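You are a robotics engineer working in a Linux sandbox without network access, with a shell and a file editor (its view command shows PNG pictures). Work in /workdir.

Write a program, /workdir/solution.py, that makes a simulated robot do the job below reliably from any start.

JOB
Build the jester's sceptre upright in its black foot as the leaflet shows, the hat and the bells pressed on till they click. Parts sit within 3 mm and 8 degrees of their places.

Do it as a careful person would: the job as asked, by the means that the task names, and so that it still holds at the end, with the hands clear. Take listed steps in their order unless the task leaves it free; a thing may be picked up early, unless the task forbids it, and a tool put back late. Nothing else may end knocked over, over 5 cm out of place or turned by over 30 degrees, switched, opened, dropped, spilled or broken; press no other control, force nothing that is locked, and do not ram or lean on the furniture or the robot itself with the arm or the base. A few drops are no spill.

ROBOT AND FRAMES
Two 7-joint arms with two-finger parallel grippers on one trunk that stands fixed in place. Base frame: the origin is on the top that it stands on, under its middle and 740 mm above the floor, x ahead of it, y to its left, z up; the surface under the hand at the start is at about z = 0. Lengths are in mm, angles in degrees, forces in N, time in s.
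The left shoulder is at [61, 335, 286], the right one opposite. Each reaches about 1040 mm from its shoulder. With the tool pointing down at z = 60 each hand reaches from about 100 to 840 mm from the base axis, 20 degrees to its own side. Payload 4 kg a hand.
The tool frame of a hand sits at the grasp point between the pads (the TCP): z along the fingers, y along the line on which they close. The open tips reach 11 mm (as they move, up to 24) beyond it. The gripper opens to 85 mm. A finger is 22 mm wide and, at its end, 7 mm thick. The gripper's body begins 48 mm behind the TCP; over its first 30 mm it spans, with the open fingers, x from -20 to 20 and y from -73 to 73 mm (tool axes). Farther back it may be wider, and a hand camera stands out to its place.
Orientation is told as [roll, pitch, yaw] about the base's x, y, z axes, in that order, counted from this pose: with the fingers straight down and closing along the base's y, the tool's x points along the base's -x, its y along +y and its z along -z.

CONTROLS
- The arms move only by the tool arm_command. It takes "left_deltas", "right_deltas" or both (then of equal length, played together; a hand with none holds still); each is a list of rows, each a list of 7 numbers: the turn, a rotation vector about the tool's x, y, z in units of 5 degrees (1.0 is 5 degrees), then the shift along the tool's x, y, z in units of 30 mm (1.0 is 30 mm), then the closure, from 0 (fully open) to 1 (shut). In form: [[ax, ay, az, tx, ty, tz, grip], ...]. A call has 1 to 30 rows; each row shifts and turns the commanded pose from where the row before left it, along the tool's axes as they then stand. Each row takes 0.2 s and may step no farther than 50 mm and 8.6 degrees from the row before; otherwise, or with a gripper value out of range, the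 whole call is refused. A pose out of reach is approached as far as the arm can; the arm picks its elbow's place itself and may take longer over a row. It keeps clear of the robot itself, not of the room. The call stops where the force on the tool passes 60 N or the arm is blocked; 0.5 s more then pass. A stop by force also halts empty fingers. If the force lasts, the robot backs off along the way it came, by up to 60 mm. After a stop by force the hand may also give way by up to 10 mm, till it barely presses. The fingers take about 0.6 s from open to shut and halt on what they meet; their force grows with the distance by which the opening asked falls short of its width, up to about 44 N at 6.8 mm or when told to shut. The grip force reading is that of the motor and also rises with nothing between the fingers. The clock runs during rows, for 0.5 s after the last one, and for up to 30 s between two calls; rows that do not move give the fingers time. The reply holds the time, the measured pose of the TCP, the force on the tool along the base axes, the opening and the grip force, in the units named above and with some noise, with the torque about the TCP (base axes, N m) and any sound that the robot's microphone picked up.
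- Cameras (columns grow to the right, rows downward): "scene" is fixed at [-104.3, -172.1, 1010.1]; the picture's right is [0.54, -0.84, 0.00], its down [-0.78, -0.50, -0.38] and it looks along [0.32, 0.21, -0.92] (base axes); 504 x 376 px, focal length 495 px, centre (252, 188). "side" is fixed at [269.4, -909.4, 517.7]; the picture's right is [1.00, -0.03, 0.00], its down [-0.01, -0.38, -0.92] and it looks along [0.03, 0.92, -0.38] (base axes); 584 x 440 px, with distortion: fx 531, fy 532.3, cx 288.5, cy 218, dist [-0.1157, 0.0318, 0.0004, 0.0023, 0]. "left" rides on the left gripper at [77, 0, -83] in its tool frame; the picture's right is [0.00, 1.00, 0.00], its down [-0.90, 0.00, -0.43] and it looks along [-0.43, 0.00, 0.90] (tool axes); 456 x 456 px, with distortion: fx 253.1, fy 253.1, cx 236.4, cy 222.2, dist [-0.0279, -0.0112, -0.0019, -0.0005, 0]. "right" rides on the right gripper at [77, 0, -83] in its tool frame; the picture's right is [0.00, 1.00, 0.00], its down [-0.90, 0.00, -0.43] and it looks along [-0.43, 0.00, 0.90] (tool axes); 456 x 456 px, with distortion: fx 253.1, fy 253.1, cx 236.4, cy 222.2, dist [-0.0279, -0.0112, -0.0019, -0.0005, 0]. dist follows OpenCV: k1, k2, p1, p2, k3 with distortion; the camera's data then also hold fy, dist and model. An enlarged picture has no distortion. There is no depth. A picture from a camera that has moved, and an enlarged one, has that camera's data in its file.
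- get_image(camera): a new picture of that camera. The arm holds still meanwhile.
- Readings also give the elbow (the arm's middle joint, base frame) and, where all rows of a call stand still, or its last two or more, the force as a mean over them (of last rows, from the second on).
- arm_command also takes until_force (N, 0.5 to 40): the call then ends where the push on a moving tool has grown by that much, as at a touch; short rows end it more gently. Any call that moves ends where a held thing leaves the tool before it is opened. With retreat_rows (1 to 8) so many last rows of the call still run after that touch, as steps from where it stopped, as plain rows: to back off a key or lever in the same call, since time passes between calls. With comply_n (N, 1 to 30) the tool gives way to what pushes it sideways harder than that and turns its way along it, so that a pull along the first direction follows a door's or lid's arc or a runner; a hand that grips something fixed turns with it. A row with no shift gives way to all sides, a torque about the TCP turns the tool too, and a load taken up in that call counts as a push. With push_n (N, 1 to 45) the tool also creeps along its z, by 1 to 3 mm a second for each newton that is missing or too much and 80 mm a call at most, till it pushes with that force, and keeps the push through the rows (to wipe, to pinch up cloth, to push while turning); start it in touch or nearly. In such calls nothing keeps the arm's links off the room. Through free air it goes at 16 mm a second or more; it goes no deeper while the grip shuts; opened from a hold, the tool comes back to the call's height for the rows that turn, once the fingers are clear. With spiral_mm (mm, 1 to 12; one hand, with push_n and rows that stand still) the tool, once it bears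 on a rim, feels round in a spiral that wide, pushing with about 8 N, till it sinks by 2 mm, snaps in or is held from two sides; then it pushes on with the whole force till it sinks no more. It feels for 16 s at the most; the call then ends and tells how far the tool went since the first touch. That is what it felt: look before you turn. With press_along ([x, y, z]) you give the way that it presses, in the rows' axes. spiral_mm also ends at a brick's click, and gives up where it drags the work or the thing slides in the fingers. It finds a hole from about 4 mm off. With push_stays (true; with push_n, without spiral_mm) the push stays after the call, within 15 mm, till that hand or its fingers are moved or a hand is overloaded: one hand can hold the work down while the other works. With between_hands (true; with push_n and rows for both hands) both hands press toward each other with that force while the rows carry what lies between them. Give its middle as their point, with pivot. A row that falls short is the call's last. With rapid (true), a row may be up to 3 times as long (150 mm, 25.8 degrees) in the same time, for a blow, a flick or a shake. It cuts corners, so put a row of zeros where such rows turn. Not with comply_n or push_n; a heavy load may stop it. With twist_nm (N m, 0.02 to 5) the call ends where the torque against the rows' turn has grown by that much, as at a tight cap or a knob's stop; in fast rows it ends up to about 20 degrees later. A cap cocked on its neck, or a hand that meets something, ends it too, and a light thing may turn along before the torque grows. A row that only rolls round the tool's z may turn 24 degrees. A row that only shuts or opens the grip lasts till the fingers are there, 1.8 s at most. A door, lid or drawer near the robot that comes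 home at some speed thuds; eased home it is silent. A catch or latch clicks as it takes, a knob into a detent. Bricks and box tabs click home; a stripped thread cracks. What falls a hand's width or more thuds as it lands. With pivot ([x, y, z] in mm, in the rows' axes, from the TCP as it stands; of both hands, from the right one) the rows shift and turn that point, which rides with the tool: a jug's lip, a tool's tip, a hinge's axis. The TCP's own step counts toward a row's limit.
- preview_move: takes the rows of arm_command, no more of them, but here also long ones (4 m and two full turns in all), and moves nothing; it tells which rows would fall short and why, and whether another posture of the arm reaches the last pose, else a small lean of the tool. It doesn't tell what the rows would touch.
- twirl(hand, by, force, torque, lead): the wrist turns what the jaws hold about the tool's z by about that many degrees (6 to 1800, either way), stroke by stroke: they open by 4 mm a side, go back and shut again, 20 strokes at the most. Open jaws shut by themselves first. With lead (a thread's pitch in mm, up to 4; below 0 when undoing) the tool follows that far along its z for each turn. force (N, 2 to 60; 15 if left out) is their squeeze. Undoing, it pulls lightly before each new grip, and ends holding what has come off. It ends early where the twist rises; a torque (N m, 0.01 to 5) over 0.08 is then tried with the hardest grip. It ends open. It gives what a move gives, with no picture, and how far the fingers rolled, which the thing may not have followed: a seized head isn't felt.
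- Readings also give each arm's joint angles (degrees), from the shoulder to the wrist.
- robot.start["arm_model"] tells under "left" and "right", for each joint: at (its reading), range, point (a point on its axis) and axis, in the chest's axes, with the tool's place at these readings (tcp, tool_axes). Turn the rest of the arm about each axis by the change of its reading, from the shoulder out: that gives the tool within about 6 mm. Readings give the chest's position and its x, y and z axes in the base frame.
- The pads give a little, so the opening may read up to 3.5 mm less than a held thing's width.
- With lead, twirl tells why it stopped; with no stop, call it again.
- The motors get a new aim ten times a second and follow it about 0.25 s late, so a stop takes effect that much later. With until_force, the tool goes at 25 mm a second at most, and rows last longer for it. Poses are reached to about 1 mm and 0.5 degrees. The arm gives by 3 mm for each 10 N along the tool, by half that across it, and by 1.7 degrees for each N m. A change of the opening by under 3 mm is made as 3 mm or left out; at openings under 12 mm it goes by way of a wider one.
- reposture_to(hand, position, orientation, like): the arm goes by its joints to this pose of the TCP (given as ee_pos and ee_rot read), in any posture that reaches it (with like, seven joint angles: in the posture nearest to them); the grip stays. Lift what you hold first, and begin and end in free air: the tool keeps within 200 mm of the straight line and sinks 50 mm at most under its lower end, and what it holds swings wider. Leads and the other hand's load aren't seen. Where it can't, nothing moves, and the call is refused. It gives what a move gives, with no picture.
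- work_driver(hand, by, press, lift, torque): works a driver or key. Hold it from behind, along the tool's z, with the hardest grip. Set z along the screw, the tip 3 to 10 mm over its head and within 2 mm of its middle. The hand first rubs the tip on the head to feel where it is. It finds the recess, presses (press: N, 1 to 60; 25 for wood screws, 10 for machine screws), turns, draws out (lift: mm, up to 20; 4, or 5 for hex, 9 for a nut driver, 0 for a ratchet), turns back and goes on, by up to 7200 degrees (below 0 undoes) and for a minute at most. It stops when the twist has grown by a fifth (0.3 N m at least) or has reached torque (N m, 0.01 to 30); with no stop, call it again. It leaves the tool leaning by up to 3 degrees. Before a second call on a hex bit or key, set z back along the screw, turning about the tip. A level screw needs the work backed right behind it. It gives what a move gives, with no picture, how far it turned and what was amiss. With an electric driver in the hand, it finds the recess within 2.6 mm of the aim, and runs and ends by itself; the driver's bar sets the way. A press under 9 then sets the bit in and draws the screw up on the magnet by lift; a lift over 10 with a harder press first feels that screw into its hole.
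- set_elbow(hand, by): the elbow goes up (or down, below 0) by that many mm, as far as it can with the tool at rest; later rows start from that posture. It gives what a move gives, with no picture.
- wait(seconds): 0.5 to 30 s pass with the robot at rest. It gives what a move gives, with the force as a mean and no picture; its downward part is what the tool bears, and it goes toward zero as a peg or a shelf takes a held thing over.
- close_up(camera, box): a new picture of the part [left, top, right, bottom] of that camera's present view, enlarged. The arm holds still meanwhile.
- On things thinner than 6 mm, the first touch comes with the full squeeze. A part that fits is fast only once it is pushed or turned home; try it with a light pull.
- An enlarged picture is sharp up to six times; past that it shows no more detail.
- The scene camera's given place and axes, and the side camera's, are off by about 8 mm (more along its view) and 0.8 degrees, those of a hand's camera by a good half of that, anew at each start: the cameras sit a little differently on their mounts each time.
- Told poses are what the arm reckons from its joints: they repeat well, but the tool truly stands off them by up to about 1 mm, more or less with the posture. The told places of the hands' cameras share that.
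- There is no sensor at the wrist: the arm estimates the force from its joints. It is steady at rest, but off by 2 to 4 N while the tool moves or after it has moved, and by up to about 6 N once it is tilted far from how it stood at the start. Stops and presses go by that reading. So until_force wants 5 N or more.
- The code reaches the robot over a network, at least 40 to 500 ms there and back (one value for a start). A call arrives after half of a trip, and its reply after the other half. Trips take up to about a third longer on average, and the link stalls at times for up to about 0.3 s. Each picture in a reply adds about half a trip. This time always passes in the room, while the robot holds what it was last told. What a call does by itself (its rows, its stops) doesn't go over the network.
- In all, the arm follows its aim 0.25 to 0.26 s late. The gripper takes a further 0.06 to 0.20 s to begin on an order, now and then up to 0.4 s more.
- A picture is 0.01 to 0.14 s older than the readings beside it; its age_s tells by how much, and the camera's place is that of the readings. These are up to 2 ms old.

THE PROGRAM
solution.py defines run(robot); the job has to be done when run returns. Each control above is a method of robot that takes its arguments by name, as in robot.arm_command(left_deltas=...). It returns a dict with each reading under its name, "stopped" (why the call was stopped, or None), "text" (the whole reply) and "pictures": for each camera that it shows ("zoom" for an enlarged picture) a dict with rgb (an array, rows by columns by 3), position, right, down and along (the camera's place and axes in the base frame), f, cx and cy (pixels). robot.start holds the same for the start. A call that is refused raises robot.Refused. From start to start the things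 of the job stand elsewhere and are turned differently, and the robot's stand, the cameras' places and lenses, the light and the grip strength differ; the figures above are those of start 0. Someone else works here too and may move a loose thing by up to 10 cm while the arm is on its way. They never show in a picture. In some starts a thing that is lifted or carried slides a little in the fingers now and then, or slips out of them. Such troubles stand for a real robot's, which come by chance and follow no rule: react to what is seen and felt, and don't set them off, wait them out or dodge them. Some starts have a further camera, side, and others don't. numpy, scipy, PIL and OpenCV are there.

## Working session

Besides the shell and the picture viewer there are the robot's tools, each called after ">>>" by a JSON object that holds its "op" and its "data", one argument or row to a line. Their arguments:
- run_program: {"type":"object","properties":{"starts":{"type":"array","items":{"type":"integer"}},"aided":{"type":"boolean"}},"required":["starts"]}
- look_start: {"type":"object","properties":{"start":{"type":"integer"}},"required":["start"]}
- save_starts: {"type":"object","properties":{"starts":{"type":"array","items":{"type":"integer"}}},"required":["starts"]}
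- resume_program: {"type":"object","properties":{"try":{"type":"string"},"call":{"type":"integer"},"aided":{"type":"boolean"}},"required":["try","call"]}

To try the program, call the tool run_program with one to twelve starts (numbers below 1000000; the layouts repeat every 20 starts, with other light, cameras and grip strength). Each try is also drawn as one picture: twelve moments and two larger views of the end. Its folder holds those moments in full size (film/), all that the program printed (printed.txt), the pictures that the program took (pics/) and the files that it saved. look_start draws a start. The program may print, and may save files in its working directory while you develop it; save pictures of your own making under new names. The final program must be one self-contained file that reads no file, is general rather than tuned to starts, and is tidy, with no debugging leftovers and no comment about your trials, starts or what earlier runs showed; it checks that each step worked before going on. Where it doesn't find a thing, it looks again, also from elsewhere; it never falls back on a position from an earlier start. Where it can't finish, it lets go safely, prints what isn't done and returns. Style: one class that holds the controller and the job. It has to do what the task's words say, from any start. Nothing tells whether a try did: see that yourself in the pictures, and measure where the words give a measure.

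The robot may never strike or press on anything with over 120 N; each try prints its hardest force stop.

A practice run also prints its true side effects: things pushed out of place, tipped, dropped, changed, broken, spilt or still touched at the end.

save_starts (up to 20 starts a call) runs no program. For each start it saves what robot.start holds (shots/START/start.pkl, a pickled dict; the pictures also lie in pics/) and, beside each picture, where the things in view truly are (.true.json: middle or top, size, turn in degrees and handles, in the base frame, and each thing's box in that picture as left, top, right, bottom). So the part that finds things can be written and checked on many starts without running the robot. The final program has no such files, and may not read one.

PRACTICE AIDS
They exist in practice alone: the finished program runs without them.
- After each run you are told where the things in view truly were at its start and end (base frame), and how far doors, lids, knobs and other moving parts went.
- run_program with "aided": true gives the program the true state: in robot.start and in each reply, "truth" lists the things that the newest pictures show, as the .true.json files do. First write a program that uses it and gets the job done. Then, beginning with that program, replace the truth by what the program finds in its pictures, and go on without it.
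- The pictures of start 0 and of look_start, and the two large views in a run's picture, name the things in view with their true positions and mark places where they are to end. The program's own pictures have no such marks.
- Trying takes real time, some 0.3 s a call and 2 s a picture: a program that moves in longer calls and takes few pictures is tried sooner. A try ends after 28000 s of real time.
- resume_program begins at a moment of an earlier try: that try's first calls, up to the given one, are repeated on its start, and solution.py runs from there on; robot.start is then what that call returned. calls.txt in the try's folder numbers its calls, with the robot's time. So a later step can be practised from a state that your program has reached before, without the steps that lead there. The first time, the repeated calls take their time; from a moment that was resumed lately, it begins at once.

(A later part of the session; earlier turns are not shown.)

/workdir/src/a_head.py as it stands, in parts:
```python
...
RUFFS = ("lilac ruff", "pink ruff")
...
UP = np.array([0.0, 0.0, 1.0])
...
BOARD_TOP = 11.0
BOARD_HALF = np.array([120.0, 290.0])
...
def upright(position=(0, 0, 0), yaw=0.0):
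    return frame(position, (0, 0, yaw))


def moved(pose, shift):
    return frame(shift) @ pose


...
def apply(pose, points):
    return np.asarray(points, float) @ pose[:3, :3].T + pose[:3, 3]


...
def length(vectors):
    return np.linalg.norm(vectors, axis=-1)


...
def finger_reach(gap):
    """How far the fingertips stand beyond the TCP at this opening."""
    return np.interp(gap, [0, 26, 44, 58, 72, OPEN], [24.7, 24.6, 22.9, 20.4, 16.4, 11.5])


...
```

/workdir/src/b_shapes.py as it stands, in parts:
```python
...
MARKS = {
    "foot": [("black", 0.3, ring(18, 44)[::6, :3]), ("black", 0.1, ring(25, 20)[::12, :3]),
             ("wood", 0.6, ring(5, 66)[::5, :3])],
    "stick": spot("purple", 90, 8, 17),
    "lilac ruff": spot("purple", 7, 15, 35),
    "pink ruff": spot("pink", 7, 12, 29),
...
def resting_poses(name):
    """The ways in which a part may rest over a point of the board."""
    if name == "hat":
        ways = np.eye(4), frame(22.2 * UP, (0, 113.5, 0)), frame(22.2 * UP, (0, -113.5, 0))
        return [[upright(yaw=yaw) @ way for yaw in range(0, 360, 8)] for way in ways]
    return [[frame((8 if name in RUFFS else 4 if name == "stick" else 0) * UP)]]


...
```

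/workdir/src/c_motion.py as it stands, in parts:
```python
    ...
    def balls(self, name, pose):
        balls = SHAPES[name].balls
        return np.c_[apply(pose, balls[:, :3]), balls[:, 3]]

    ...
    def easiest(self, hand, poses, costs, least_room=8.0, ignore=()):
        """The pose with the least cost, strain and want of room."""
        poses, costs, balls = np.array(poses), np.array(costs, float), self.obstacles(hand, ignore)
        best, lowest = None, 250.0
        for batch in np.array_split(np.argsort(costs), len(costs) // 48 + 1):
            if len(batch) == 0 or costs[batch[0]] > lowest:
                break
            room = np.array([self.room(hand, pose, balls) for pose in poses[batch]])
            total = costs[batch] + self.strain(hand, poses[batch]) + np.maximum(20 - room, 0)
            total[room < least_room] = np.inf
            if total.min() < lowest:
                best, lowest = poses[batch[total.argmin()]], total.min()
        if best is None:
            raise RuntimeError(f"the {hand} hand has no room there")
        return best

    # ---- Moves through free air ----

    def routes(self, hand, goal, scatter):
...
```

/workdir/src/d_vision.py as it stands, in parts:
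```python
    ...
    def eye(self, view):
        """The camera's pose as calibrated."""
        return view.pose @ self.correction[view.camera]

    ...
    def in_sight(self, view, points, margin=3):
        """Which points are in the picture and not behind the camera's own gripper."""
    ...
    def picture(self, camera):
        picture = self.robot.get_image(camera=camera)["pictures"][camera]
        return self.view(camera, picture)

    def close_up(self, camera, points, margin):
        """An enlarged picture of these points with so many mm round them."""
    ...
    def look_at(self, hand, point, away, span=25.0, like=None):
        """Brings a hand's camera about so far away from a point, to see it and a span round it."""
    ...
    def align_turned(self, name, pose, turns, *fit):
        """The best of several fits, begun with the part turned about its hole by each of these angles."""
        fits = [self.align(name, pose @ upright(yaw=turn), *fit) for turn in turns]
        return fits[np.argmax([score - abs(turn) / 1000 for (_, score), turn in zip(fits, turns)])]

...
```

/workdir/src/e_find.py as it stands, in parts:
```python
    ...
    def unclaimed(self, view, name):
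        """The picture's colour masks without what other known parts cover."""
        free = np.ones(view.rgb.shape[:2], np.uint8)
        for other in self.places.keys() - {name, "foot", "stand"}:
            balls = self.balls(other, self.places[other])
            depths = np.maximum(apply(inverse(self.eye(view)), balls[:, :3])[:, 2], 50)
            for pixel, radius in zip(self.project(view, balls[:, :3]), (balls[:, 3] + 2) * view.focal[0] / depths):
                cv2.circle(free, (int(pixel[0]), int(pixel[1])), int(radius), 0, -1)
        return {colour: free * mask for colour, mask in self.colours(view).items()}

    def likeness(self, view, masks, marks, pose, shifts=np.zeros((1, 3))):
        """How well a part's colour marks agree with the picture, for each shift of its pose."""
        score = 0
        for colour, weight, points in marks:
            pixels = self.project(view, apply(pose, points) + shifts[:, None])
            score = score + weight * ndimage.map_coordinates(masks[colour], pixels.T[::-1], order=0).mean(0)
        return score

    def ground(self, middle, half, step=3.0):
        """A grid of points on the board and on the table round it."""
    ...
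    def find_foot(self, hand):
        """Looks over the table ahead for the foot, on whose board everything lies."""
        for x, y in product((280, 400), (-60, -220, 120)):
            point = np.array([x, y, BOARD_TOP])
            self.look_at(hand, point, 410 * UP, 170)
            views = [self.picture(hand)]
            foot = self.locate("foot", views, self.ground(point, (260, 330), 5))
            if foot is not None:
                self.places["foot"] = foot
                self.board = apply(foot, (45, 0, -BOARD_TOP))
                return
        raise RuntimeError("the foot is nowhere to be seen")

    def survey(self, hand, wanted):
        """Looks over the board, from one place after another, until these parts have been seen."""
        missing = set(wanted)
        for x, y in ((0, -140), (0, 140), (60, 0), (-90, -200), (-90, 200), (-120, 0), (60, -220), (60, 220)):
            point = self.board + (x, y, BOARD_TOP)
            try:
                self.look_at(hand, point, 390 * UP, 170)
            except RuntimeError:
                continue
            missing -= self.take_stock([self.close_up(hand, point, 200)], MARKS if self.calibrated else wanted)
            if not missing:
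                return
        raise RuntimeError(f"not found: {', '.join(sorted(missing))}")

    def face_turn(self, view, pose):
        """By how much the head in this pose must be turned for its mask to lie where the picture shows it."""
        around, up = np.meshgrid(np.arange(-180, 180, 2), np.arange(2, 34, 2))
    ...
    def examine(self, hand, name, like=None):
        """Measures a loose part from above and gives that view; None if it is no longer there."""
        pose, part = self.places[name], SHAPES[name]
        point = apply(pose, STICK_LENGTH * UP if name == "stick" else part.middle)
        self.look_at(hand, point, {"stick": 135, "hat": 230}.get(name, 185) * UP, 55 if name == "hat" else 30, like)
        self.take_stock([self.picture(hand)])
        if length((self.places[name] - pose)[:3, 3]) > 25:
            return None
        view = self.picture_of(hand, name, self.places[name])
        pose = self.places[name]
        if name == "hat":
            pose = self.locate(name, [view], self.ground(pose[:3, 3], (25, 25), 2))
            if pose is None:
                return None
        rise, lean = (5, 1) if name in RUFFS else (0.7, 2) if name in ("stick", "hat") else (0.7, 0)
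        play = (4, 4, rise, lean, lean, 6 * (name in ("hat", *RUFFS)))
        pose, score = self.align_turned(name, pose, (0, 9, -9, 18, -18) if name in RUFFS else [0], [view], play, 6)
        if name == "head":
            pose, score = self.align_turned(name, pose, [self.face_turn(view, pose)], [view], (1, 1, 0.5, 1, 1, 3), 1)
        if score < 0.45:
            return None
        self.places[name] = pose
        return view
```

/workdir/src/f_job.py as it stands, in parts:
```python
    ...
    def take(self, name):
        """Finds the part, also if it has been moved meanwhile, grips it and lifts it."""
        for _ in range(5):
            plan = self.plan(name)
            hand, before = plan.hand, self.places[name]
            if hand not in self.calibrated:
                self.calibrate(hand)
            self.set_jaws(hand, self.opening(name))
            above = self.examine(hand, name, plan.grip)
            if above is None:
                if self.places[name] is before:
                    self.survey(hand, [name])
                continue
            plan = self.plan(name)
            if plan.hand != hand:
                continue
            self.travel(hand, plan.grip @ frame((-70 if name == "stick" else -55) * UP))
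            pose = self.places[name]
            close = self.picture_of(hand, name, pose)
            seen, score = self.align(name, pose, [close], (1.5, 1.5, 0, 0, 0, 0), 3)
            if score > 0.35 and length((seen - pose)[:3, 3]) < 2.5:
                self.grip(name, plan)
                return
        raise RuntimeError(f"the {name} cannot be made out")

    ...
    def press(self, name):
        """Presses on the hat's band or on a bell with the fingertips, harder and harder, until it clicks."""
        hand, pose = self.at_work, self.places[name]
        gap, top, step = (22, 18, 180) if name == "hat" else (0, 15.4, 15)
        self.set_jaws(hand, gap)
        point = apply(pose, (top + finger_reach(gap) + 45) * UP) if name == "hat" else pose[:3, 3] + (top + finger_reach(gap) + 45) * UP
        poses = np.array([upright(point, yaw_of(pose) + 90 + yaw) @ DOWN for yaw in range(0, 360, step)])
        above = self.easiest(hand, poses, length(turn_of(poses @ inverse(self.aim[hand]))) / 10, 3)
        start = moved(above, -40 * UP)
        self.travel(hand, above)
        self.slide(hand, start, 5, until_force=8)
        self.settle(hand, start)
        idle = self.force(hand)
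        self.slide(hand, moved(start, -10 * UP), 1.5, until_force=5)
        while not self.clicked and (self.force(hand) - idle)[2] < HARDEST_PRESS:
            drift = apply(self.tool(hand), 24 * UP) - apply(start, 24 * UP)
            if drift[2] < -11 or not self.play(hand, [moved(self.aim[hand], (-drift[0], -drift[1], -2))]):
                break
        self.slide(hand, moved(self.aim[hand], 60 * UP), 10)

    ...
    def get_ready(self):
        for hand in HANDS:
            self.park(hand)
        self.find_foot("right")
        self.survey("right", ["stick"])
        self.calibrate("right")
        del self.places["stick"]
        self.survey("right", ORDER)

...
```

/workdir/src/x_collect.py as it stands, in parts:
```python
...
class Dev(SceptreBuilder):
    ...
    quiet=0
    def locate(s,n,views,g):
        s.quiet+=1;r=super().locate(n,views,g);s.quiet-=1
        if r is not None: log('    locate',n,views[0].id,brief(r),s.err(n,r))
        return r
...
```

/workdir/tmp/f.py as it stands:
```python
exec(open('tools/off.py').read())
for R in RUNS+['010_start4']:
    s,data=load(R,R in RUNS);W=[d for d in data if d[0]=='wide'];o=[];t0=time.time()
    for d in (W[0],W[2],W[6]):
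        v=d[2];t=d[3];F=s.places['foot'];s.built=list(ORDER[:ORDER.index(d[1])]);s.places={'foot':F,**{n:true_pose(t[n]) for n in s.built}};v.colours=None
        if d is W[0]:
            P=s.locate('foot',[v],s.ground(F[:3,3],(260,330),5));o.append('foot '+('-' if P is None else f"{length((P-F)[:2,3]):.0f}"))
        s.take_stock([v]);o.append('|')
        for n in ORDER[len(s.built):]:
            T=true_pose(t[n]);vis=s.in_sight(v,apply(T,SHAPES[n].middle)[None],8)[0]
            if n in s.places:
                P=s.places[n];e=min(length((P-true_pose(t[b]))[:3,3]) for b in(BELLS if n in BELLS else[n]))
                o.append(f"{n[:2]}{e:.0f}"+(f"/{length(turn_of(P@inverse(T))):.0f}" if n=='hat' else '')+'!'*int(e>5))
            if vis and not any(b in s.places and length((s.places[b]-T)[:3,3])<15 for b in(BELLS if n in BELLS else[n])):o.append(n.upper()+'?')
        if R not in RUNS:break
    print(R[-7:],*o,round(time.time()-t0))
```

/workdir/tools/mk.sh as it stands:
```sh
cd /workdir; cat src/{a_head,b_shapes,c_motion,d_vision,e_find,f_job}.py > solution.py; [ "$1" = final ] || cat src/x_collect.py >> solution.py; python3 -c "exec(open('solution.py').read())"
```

View /workdir/tmp/a.png

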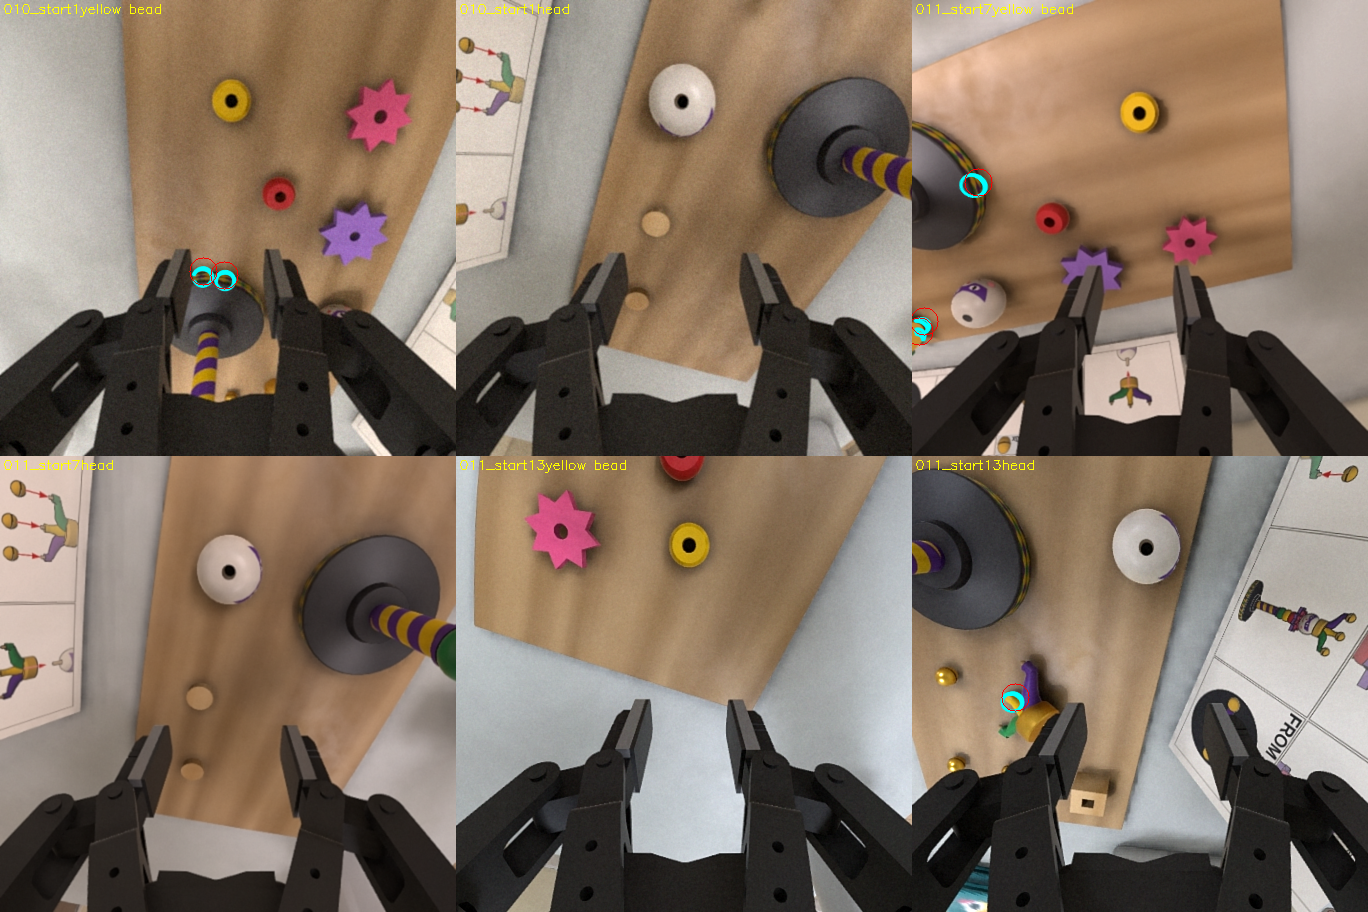

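```bash
cd /workdir && export OMP_NUM_THREADS=1 OPENBLAS_NUM_THREADS=1 && cat > tools/ed.py <<'E'
import re,glob
def sub(a,b,n=1):
    hits=[(f,open(f).read()) for f in sorted(glob.glob('/workdir/src/*.py'))];hits=[(f,t) for f,t in hits if a in t]
    c=sum(t.count(a) for f,t in hits)
    assert c==n or (n is None and c),(c,a)
    for f,t in hits: open(f,'w').write(t.replace(a,b))
def method(name,new):
    "replace a whole method of the class"
    for f in sorted(glob.glob('/workdir/src/[b-f]*.py')):
        t=open(f).read();m=re.search(r'^    def %s\(.*?(?=^\n*(    def |    @|    # ----|def )|\Z)'%name,t,re.S|re.M)
        if m: open(f,'w').write(t[:m.start()]+new.strip('\n')+'\n'+t[m.end():]);return
    raise KeyError(name)
E
cat > tmp/e.py <<'E'
exec(open('tools/ed.py').read())
sub('self.places.keys() - {name, "foot", "stand"}','self.places.keys() - {name, "stand"}')
method('locate','''
    def overlooks(self, view, points):
        """Which points the picture shows from steeply enough above."""
        rays = self.eye(view)[:3, 3] - points
        return self.in_sight(view, points, 10) & (length(rays[..., :2]) < 0.85 * rays[..., 2])

    def locate(self, name, view, ground):
        """Where on this ground the view shows the part; None if it doesn't."""
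        best, highest, marks, masks = None, 0.95, MARKS[name], self.unclaimed(view, name)
        spots = ground[self.overlooks(view, ground + marks[0][2].mean(0))]
        spots = spots[self.likeness(view, masks, marks[:1], resting_poses(name)[0][0], spots) > 0.3 * marks[0][1]]
        for poses in resting_poses(name) if len(spots) else ():
            scores = np.array([self.likeness(view, masks, marks, pose, spots) for pose in poses])
            for _ in range(3):
                turn, index = np.unravel_index(scores.argmax(), scores.shape)
                score, near = scores[turn, index], length(spots - spots[index]) < 25
                if score < (0.75 if name == "foot" else 0.45):
                    break
                middle = spots[near & (scores[turn] > score - 0.05)].mean(0)
                pose, found = self.align_turned(
                    name, moved(poses[turn], middle), (0, 9, -9, 18, -18) if name in RUFFS else [0],
                    [view], (4, 4, 0, 0, 0, 6 * (name in ("hat", *RUFFS))), 5)
                if score + found > highest:
                    best, highest = pose, score + found
                scores[:, near] = 0
        return best
''')
method('take_stock','''
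    def take_stock(self, view, names=MARKS):
        """Brings the loose parts' places up to date with what the view shows."""
        for name in (name for name in names if name != "foot" and name not in self.built):
            pose = self.places.pop(name, None)
            if pose is None or (self.overlooks(view, self.balls(name, pose)[:, :3]).all()
                                and self.likeness(view, self.unclaimed(view, name), MARKS[name], pose) < 0.6):
                pose = self.locate(name, view, self.ground(self.board, BOARD_HALF + 60))
            if pose is not None:
                self.places[name] = pose
                if name == "stick":
                    self.places["stand"] = upright((*pose[:2, 3], BOARD_TOP))
''')
sub('''            views = [self.picture(hand)]
            foot = self.locate("foot", views, self.ground(point, (260, 330), 5))''','''            foot = self.locate("foot", self.picture(hand), self.ground(point, (260, 330), 5))''')
method('survey','''
    def survey(self, hand, wanted):
        """Looks over the board, from one place after another, until these parts have been seen afresh."""
        for name in wanted:
            self.places.pop(name, None)
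        for x, y in ((0, -140), (0, 140), (60, 0), (-90, -200), (-90, 200), (-120, 0), (60, -220), (60, 220)):
            point = self.board + (x, y, BOARD_TOP)
            try:
                self.look_at(hand, point, 390 * UP, 170)
            except RuntimeError:
                continue
            self.take_stock(self.close_up(hand, point, 200), MARKS if self.calibrated else wanted)
            if self.places.keys() >= set(wanted):
                return
        raise RuntimeError("not found: " + ", ".join(name for name in wanted if name not in self.places))
''')
sub('''        self.take_stock([self.picture(hand)])
        if length((self.places[name] - pose)[:3, 3]) > 25:''','''        self.take_stock(self.picture(hand))
        if name not in self.places or length((self.places[name] - pose)[:3, 3]) > 25:''')
sub('self.locate(name, [view], self.ground(pose','self.locate(name, view, self.ground(pose')
sub('''                if self.places[name] is before:''','''                if self.places.get(name, before) is before:''')
sub('''        del self.places["stick"]
''','')
sub("def locate(s,n,views,g):\n        s.quiet+=1;r=super().locate(n,views,g)","def locate(s,n,v,g):\n        s.quiet+=1;r=super().locate(n,v,g);views=[v]")
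sub('''        point = apply(pose, (top + finger_reach(gap) + 45) * UP) if name == "hat" else pose[:3, 3] + (top + finger_reach(gap) + 45) * UP
''','''        point = apply(pose, top * UP) + (finger_reach(gap) + 45) * UP
''')
sub('''        return best


    # ---- Taking''','''        return best

    # ---- Taking''')
E
python3 tmp/e.py && bash tools/mk.sh && sed -i 's/s.locate(.foot.,\[v\]/s.locate("foot",v/; s/take_stock(\[v\])/take_stock(v)/; s/s.in_sight(v,apply(T,SHAPES\[n\].middle)\[None\],8)/s.overlooks(v,apply(T,SHAPES[n].middle)[None])/' tmp/f.py && python3 tmp/f.py; cat tools/fake.py; cat tmp/p.py
```

```text
_start0 foot 0 | st1 he1 ha1/1 be2 be1 be2 | ye0 re1 pi1 | he0 ha1/1 be1 4
_start1 foot 2 | st1 he2 ha2/0 be1 be1 be3 | ye1 re1 li1 pi1 | he1 3
_start2 foot 0 | st1 he1 ha1/0 be1 be1 be2 | ye1 re1 | he0 ha0/0 be1 4
_start3 foot 1 | st0 he0 ha0/1 be2 be2 be1 | ye0 | pi1 3
_start5 foot 1 | st0 gr1 he1 ha1/0 be1 be2 | ye1 be2 | he1 ha1/0 be1 3
_start7 foot 0 | st1 he1 ha2/1 be3 be2 be2 | ye1 re1 li6! pi1 | he1 3
_start9 foot 1 | st0 ye1 re1 he1 ha0/1 be1 be1 be2 | ye1 re0 be1 be1 | he1 3
start11 foot 0 | st1 he1 ha1/0 be1 be2 be2 | ye0 re3 pi1 | he0 ha1/0 be1 3
start12 foot 0 | st1 he0 ha1/1 be1 be1 be2 | ye1 re0 | he1 be1 3
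start13 foot 0 | st1 he1 ha2/1 be2 be2 be2 | ye1 pi1 | he1 ha13/142! 4
_start4 foot 4 | st5! he5 ha4/1 be3 be2 be3 2
"""kinematic stand-in; exec after the solution source"""
import pickle,json,glob
class Fake:
    class Refused(Exception):pass
    def __init__(s,start):
        s.start=pickle.load(open(f'/workdir/shots/{start}/start.pkl','rb'))
        s.k=SceptreBuilder(s);s.q={h:s.k.joints(h) for h in HANDS};s.T={h:s.k.kinematics(h,s.q[h][None])[0][0] for h in HANDS};s.g={h:85. for h in HANDS};s.width=0;s.rows=0
        s.start.update(s.rep())
        for h in HANDS: s.start['pictures'][h].update(s.cam(h))
        s.truth=[]
        for f in glob.glob(f'/workdir/shots/{start}/pics/*.true.json'):
            for t in json.load(open(f))['things']:
                if not any(t['name']==u['name'] and t.get('centre')==u.get('centre') for u in s.truth): s.truth.append(t)
    def cam(s,h):
        C=s.T[h]@MOUNT;return dict(position=C[:3,3],right=C[:3,0],down=C[:3,1],along=C[:3,2])
    def rep(s,text=''):
        r={'stopped':None,'text':text,'chest position':s.start['chest position'],'time_s':s.rows*.2}
        for h in HANDS:
            r.update({h+'_ee_pos':list(s.T[h][:3,3]),h+'_ee_rot':list(Rotation.from_matrix((s.T[h]@DOWN)[:3,:3]).as_euler('xyz',degrees=True)),h+'_finger_gap':s.g[h],h+'_wrist_force':[0,0,0],h+'_joint angles':list(s.q[h]),h+'_gripper_force':0})
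        return r
    def ik(s,h,q,T):
        lo,hi=np.transpose(s.k.arms[h]['range'])
        for _ in range(12):
            P,pl,ax=[x[0] for x in s.k.kinematics(h,q[None])]
            e=np.r_[(T-P)[:3,3]/300,np.radians(turn_of(T@inverse(P)))]
            if length(e)<1e-4:break
            J=np.c_[np.cross(ax,P[:3,3]-pl)/300,ax]
            q=np.clip(q+np.clip(np.degrees(J@np.linalg.solve(J.T@J+1e-4*np.eye(6),e)),-20,20),lo,hi)
        return q,length(e)<.01
    def follow(s,h,rows):
        q,T=s.q[h],s.T[h]
        for r in rows:
            N=T@frame(np.array(r[3:6])*30,np.array(r[:3])*5);q2,ok=s.ik(h,q,N)
            if not ok:return q,T,False
            q,T=q2,N
        return q,T,True
    def arm_command(s,left_deltas=None,right_deltas=None,**k):
        h,rows=('left',left_deltas) if left_deltas else('right',right_deltas)
        assert len(rows)<=30 and all(length(r[:3])*5<8.6 and length(r[3:6])*30<50 for r in rows)
        s.q[h],s.T[h],ok=s.follow(h,rows);s.g[h]=max(85*(1-rows[-1][6]),s.width);s.rows+=len(rows);s.q3=max(getattr(s,'q3',0),abs(s.q[h][2])*(s.rows>80))
        return s.rep('' if ok else 'out of reach')
    def preview_move(s,left_deltas=None,right_deltas=None):
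        h,rows=('left',left_deltas) if left_deltas else('right',right_deltas)
        assert len(rows)<=30
        return {'text':'ok' if s.follow(h,rows)[2] else 'short'}
    def reposture_to(s,hand,position,orientation,like):
        T=frame(position,Rotation.from_euler('xyz',orientation,degrees=True).as_rotvec(degrees=True))@DOWN
        s.q[hand],ok=s.ik(hand,np.array(like),T);assert ok;s.T[hand]=T;return s.rep()
    def set_elbow(s,hand,by):
        q=s.q[hand].copy()
        for _ in range(40):
            c=[s.ik(hand,q+np.eye(7)[2]*d,s.T[hand]) for d in(0,-8,8)]
            z=[s.k.kinematics(hand,t[None])[1][0,3,2]-1e3*(not ok) for t,ok in c]
            if np.argmax(z)==0:break
            q=c[np.argmax(z)][0]
        s.q[hand]=q;s.elbows=getattr(s,'elbows',0)+1;return s.rep()
def setup(start,cls=None):
    f=Fake(start);s=(cls or SceptreBuilder)(f);b=iter(BELLS)
    for t in f.truth:
        n=NAMES.get(t['name']) or (next(b) if t['name']=='gold bell' else None)
        if n:s.places[n]=true_pose(t)
    s.places['foot']=upright(s.places['stick'][:3,3]*(1,1,0)+(-120,215,11))
    s.places['stand']=upright(s.places['stick'][:3,3]*(1,1,0)+11*UP);s.board=s.places['foot'][:3,3]*(1,1,0)+(45,0,0)
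    return f,s
exec(open('solution.py').read());exec(open('tools/fake.py').read())
import sys
for st in map(int,sys.argv[1:]):
    f,s=setup(st);out=[];stage='park'
    try:
        for h in HANDS:s.park(h)
        for n in ('stick',*BEADS,*RUFFS,'head','hat',*BELLS):
            stage=n+' plan';p=s.plan(n);h=p.hand;P=s.places[n];out.append(f"{h[0]}{p.cost:.0f}");f.width=0
            top=apply(P,204*UP if n=='stick' else SHAPES[n].middle);stage=n+' look'
            s.look_from(h,top+(135 if n=='stick' else 185)*UP,top,p.grip);s.set_jaws(h,s.opening(n));stage=n+' pre'
            s.travel(h,p.grip@frame(-(70 if n=='stick' else 55)*UP));assert s.slide(h,p.grip);f.width=SHAPES[n].width;s.set_jaws(h,0)
            s.held=SimpleNamespace(hand=h,name=n,grasp=inverse(s.tool(h))@P);assert s.slide(h,moved(s.aim[h],60*UP))
            seat=s.seat(n)@upright(yaw=p.turn);mouth=41 if n=='stick' else seat[2,3]+5.5 if n in BELLS else 225
            above=moved(seat,(mouth-seat[2,3])*UP);lying=tilt_of(P)>45;stage=n+' look2'
            if n!='stick' and not lying:s.look_from(h,above[:3,3]+150*UP,above[:3,3],p.goal)
            stage=n+' above';s.travel(h,moved(above,20*UP)@inverse(s.held.grasp));assert s.slide(h,moved(s.aim[h],-30*UP))
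            if lying:out.append(str(f.q[h].round())+str(s.to_polar(h,s.aim[h])[3:].round()))
            s.set_jaws(h,s.opening(n));s.held=None;s.places[n]=seat
            stage=n+' back';assert s.slide(h,s.aim[h]@frame(-50*UP) if lying else moved(s.aim[h],(max(mouth,225)+75-s.aim[h][2,3])*UP))
            if lying:stage='top';s.look_from(h,above[:3,3]+185*UP,above[:3,3])
            s.places[n]=s.seat(n);s.built.append(n)
        print(st,*out,f.rows,getattr(f,"elbows",0),round(f.q3),flush=True)
    except (RuntimeError,AssertionError) as e:print(st,*out,'FAIL',stage,e,f.q[h].round(),flush=True)
```

>>> {"op": "run_program", "data": {
  "starts": [4,5,10,14],
  "aided": true
}}

```text
start 4: the program ran to its end; ended at 570 s after 313 calls; force stops 0; side effects: none; picture: runs/012_start4/film.png
truly, at the start (base frame, mm): striped stick middle [318.0, -235.0, 117.0], turned -90.0 degrees; green bead middle [177.0, 105.0, 19.0], turned -168.0 degrees; yellow bead middle [163.0, 184.0, 19.0], turned 144.0 degrees; red bead middle [241.0, 117.0, 19.0], turned -90.0 degrees; large lilac ruff middle [308.0, 90.0, 23.0], turned -90.0 degrees; small pink ruff middle [298.0, 180.0, 23.0], turned -90.0 degrees; jester head middle [308.0, -20.0, 30.0], turned -90.0 degrees; jester hat middle [313.0, -158.0, 23.0], turned -41.0 degrees; gold bell middle [227.0, -136.0, 19.0], turned -54.0 degrees; gold bell middle [198.0, -175.0, 19.0], turned -90.0 degrees; gold bell middle [177.0, -140.0, 19.0], turned 24.0 degrees; sceptre leaflet middle [520.0, -63.0, 133.0], turned -89.0 degrees; teal painting t-shirt middle [470.0, -514.0, 36.0], its own corners (two of the hem, then the upper outer ends) [[549.0, -510.0, 5.0], [477.0, -518.0, 5.0], [421.0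, -416.0, 5.0], [525.0, -591.0, 5.0]], the middle of its top edge [386.0, -491.0, 9.0], 20% lying open; shirt basket middle [473.0, -505.0, 45.0], turned 90.0 degrees; sceptre work board middle [243.0, -20.0, 18.0], turned -90.0 degrees; iron foot middle [198.0, -20.0, 26.0], turned -90.0 degrees
truly, at the end (base frame, mm): striped stick middle [198.0, -20.0, 123.0], turned -90.0 degrees; green bead middle [197.0, -20.0, 119.0], turned -161.0 degrees; yellow bead middle [198.0, -20.0, 134.0], turned 154.0 degrees; red bead middle [198.0, -20.0, 150.0], turned -95.0 degrees; large lilac ruff middle [198.0, -20.0, 162.0], turned -90.0 degrees; small pink ruff middle [198.0, -20.0, 169.0], turned -90.0 degrees; jester head middle [197.0, -20.0, 191.0], turned -87.0 degrees; jester hat middle [313.0, -158.0, 23.0], turned -41.0 degrees; gold bell middle [227.0, -136.0, 19.0], turned -54.0 degrees; gold bell middle [198.0, -175.0, 19.0], turned -90.0 degrees; gold bell middle [177.0, -140.0, 19.0], turned 24.0 degrees; folded teal t-shirt middle [213.0, -555.0, 31.0], turned -89.0 degrees; folded teal t-shirt middle [223.0, -551.0, 10.0], turned -91.0 degrees; red tape gun middle [87.0, -786.0, 29.0], turned 10.0 degrees; teal painting t-shirt middle [470.0, -514.0, 36.0], its own corners (two of the hem, then the upper outer ends) [[549.0, -510.0, 5.0], [477.0, -518.0, 5.0], [421.0, -416.0, 5.0], [525.0, -591.0, 5.0]], the middle of its top edge [386.0, -491.0, 9.0], 20% lying open; shirt basket middle [473.0, -505.0, 45.0], turned 90.0 degrees
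Trouble: the left camera does not see the foot
Trouble: the left camera does not see the foot
Trouble: the left camera does not see the foot
Trouble: the left camera does not see the foot
Trouble: the left camera does not see the foot
Trouble: the left camera does not see the foot
Not done: hat, bell 1, bell 2, bell 3

start 5: the program ran to its end; ended at 742 s after 423 calls; force stops 0; side effects: none; picture: runs/012_start5/film.png
truly, at the start (base frame, mm): striped stick middle [418.0, -335.0, 117.0], turned -90.0 degrees; green bead middle [356.0, -322.0, 19.0], turned 20.0 degrees; yellow bead middle [269.0, 84.0, 19.0], turned -46.0 degrees; red bead middle [309.0, 34.0, 19.0], turned 115.0 degrees; large lilac ruff middle [408.0, -10.0, 23.0], turned -90.0 degrees; small pink ruff middle [398.0, 80.0, 23.0], turned -90.0 degrees; jester head middle [431.0, -127.0, 30.0], turned 59.0 degrees; jester hat middle [388.0, -235.0, 36.0], turned -90.0 degrees; gold bell middle [269.0, -226.0, 19.0], turned -112.0 degrees; gold bell middle [429.0, -199.0, 19.0], turned 8.0 degrees; gold bell middle [267.0, -29.0, 19.0], turned -162.0 degrees; sceptre leaflet middle [609.0, -167.0, 133.0], turned -87.0 degrees; sceptre work board middle [343.0, -120.0, 18.0], turned -90.0 degrees; teal painting t-shirt middle [570.0, -614.0, 36.0], its own corners (two of the hem, then the upper outer ends) [[649.0, -609.0, 5.0], [577.0, -618.0, 5.0], [521.0, -516.0, 5.0], [625.0, -691.0, 5.0]], the middle of its top edge [486.0, -591.0, 9.0], 20% lying open; shirt basket middle [573.0, -605.0, 45.0], turned 90.0 degrees; iron foot middle [298.0, -120.0, 26.0], turned -90.0 degrees
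truly, at the end (base frame, mm): striped stick middle [298.0, -120.0, 123.0], turned -90.0 degrees; green bead middle [298.0, -120.0, 119.0], turned 25.0 degrees; yellow bead middle [299.0, -119.0, 134.0], turned -49.0 degrees; red bead middle [299.0, -120.0, 150.0], turned 119.0 degrees; large lilac ruff middle [298.0, -119.0, 162.0], turned -88.0 degrees; small pink ruff middle [298.0, -119.0, 169.0], turned -90.0 degrees; jester head middle [298.0, -119.0, 191.0], turned -87.0 degrees; jester hat middle [298.0, -119.0, 237.0], turned -90.0 degrees; gold bell middle [298.0, -119.0, 264.0], turned -116.0 degrees; gold bell middle [298.0, -79.0, 259.0], turned 9.0 degrees; gold bell middle [298.0, -159.0, 259.0], turned -162.0 degrees; folded teal t-shirt middle [313.0, -655.0, 31.0], turned -89.0 degrees; folded teal t-shirt middle [323.0, -651.0, 10.0], turned -91.0 degrees; red tape gun middle [187.0, -886.0, 29.0], turned 10.0 degrees; teal painting t-shirt middle [570.0, -614.0, 36.0], its own corners (two of the hem, then the upper outer ends) [[649.0, -609.0, 5.0], [577.0, -618.0, 5.0], [521.0, -516.0, 5.0], [625.0, -691.0, 5.0]], the middle of its top edge [486.0, -591.0, 9.0], 20% lying open; shirt basket middle [573.0, -605.0, 45.0], turned 90.0 degrees
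The sceptre is built.

start 10: the program ran to its end; ended at 569 s after 284 calls; force stops 0; side effects: none; picture: runs/012_start10/film.png
truly, at the start (base frame, mm): striped stick middle [318.0, -335.0, 117.0], turned -90.0 degrees; green bead middle [188.0, -15.0, 19.0], turned -90.0 degrees; yellow bead middle [210.0, 47.0, 19.0], turned -90.0 degrees; red bead middle [303.0, -69.0, 19.0], turned 3.0 degrees; large lilac ruff middle [308.0, -10.0, 23.0], turned -90.0 degrees; small pink ruff middle [298.0, 80.0, 23.0], turned -90.0 degrees; jester head middle [174.0, -231.0, 30.0], turned 39.0 degrees; jester hat middle [324.0, -227.0, 23.0], turned -121.0 degrees; gold bell middle [227.0, -44.0, 19.0], turned -56.0 degrees; gold bell middle [247.0, -318.0, 19.0], turned 70.0 degrees; gold bell middle [198.0, -325.0, 19.0], turned -90.0 degrees; teal painting t-shirt middle [470.0, -614.0, 36.0], its own corners (two of the hem, then the upper outer ends) [[549.0, -610.0, 5.0], [477.0, -618.0, 5.0], [421.0, -516.0, 5.0], [525.0, -691.0, 5.0]], the middle of its top edge [386.0, -591.0, 9.0], 20% lying open; shirt basket middle [473.0, -605.0, 45.0], turned 90.0 degrees; sceptre leaflet middle [522.0, -192.0, 133.0], turned -87.0 degrees; folded teal t-shirt middle [213.0, -655.0, 31.0], turned -89.0 degrees; folded teal t-shirt middle [223.0, -651.0, 10.0], turned -91.0 degrees
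truly, at the end (base frame, mm): striped stick middle [198.0, -120.0, 123.0], turned -90.0 degrees; green bead middle [198.0, -120.0, 119.0], turned -78.0 degrees; yellow bead middle [198.0, -120.0, 134.0], turned -81.0 degrees; red bead middle [198.0, -121.0, 150.0], turned 4.0 degrees; large lilac ruff middle [198.0, -120.0, 162.0], turned -90.0 degrees; small pink ruff middle [198.0, -121.0, 169.0], turned -90.0 degrees; jester head middle [174.0, -231.0, 30.0], turned 39.0 degrees; jester hat middle [324.0, -227.0, 23.0], turned -121.0 degrees; gold bell middle [227.0, -44.0, 19.0], turned -56.0 degrees; gold bell middle [247.0, -318.0, 19.0], turned 70.0 degrees; gold bell middle [198.0, -325.0, 19.0], turned -90.0 degrees; folded teal t-shirt middle [213.0, -655.0, 31.0], turned -89.0 degrees; folded teal t-shirt middle [223.0, -651.0, 10.0], turned -91.0 degrees; teal painting t-shirt middle [470.0, -614.0, 36.0], its own corners (two of the hem, then the upper outer ends) [[549.0, -610.0, 5.0], [477.0, -618.0, 5.0], [421.0, -516.0, 5.0], [525.0, -691.0, 5.0]], the middle of its top edge [386.0, -591.0, 9.0], 20% lying open; shirt basket middle [473.0, -605.0, 45.0], turned 90.0 degrees; red tape gun middle [87.0, -886.0, 29.0], turned 10.0 degrees
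Trouble: the left camera does not see the foot
Trouble: the left camera does not see the foot
Trouble: the left camera does not see the foot
Trouble: the left camera does not see the foot
Trouble: the left camera does not see the foot
Trouble: the left camera does not see the foot
Not done: head, hat, bell 1, bell 2, bell 3

start 14: the program ran to its end; ended at 491 s after 296 calls; force stops 0; side effects: none; picture: runs/012_start14/film.png
truly, at the start (base frame, mm): striped stick middle [318.0, -335.0, 117.0], turned -90.0 degrees; green bead middle [169.0, -11.0, 19.0], turned 28.0 degrees; yellow bead middle [207.0, 72.0, 19.0], turned 60.0 degrees; red bead middle [241.0, 17.0, 19.0], turned -90.0 degrees; large lilac ruff middle [308.0, -10.0, 23.0], turned -90.0 degrees; small pink ruff middle [298.0, 80.0, 23.0], turned -90.0 degrees; jester head middle [323.0, -115.0, 30.0], turned 30.0 degrees; jester hat middle [310.0, -239.0, 23.0], turned -63.0 degrees; gold bell middle [239.0, -43.0, 19.0], turned -126.0 degrees; gold bell middle [247.0, -233.0, 19.0], turned 172.0 degrees; gold bell middle [188.0, -252.0, 19.0], turned -32.0 degrees; sceptre leaflet middle [514.0, -97.0, 133.0], turned -90.0 degrees; teal painting t-shirt middle [470.0, -614.0, 36.0], its own corners (two of the hem, then the upper outer ends) [[549.0, -610.0, 5.0], [477.0, -618.0, 5.0], [421.0, -516.0, 5.0], [525.0, -691.0, 5.0]], the middle of its top edge [386.0, -591.0, 9.0], 20% lying open; shirt basket middle [473.0, -605.0, 45.0], turned 90.0 degrees; folded teal t-shirt middle [213.0, -655.0, 31.0], turned -89.0 degrees; folded teal t-shirt middle [223.0, -651.0, 10.0], turned -91.0 degrees
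truly, at the end (base frame, mm): striped stick middle [198.0, -120.0, 123.0], turned -90.0 degrees; green bead middle [198.0, -120.0, 119.0], turned 29.0 degrees; yellow bead middle [198.0, -120.0, 134.0], turned 55.0 degrees; red bead middle [197.0, -120.0, 150.0], turned -87.0 degrees; large lilac ruff middle [198.0, -120.0, 162.0], turned -90.0 degrees; small pink ruff middle [198.0, -120.0, 169.0], turned -90.0 degrees; jester head middle [198.0, -120.0, 191.0], turned -87.0 degrees; jester hat middle [311.0, -239.0, 23.0], turned -63.0 degrees; gold bell middle [239.0, -43.0, 19.0], turned -126.0 degrees; gold bell middle [247.0, -233.0, 19.0], turned 172.0 degrees; gold bell middle [188.0, -252.0, 19.0], turned -32.0 degrees; folded teal t-shirt middle [213.0, -655.0, 31.0], turned -89.0 degrees; folded teal t-shirt middle [223.0, -651.0, 10.0], turned -91.0 degrees; teal painting t-shirt middle [470.0, -614.0, 36.0], its own corners (two of the hem, then the upper outer ends) [[549.0, -610.0, 5.0], [477.0, -618.0, 5.0], [421.0, -516.0, 5.0], [525.0, -691.0, 5.0]], the middle of its top edge [386.0, -591.0, 9.0], 20% lying open; shirt basket middle [473.0, -605.0, 45.0], turned 90.0 degrees; red tape gun middle [87.0, -886.0, 29.0], turned 10.0 degrees
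Trouble: the left camera does not see the foot
Trouble: the left camera does not see the foot
Trouble: the left camera does not see the foot
Trouble: the left camera does not see the foot
Trouble: the left camera does not see the foot
Trouble: the left camera does not see the foot
Not done: hat, bell 1, bell 2, bell 3
```

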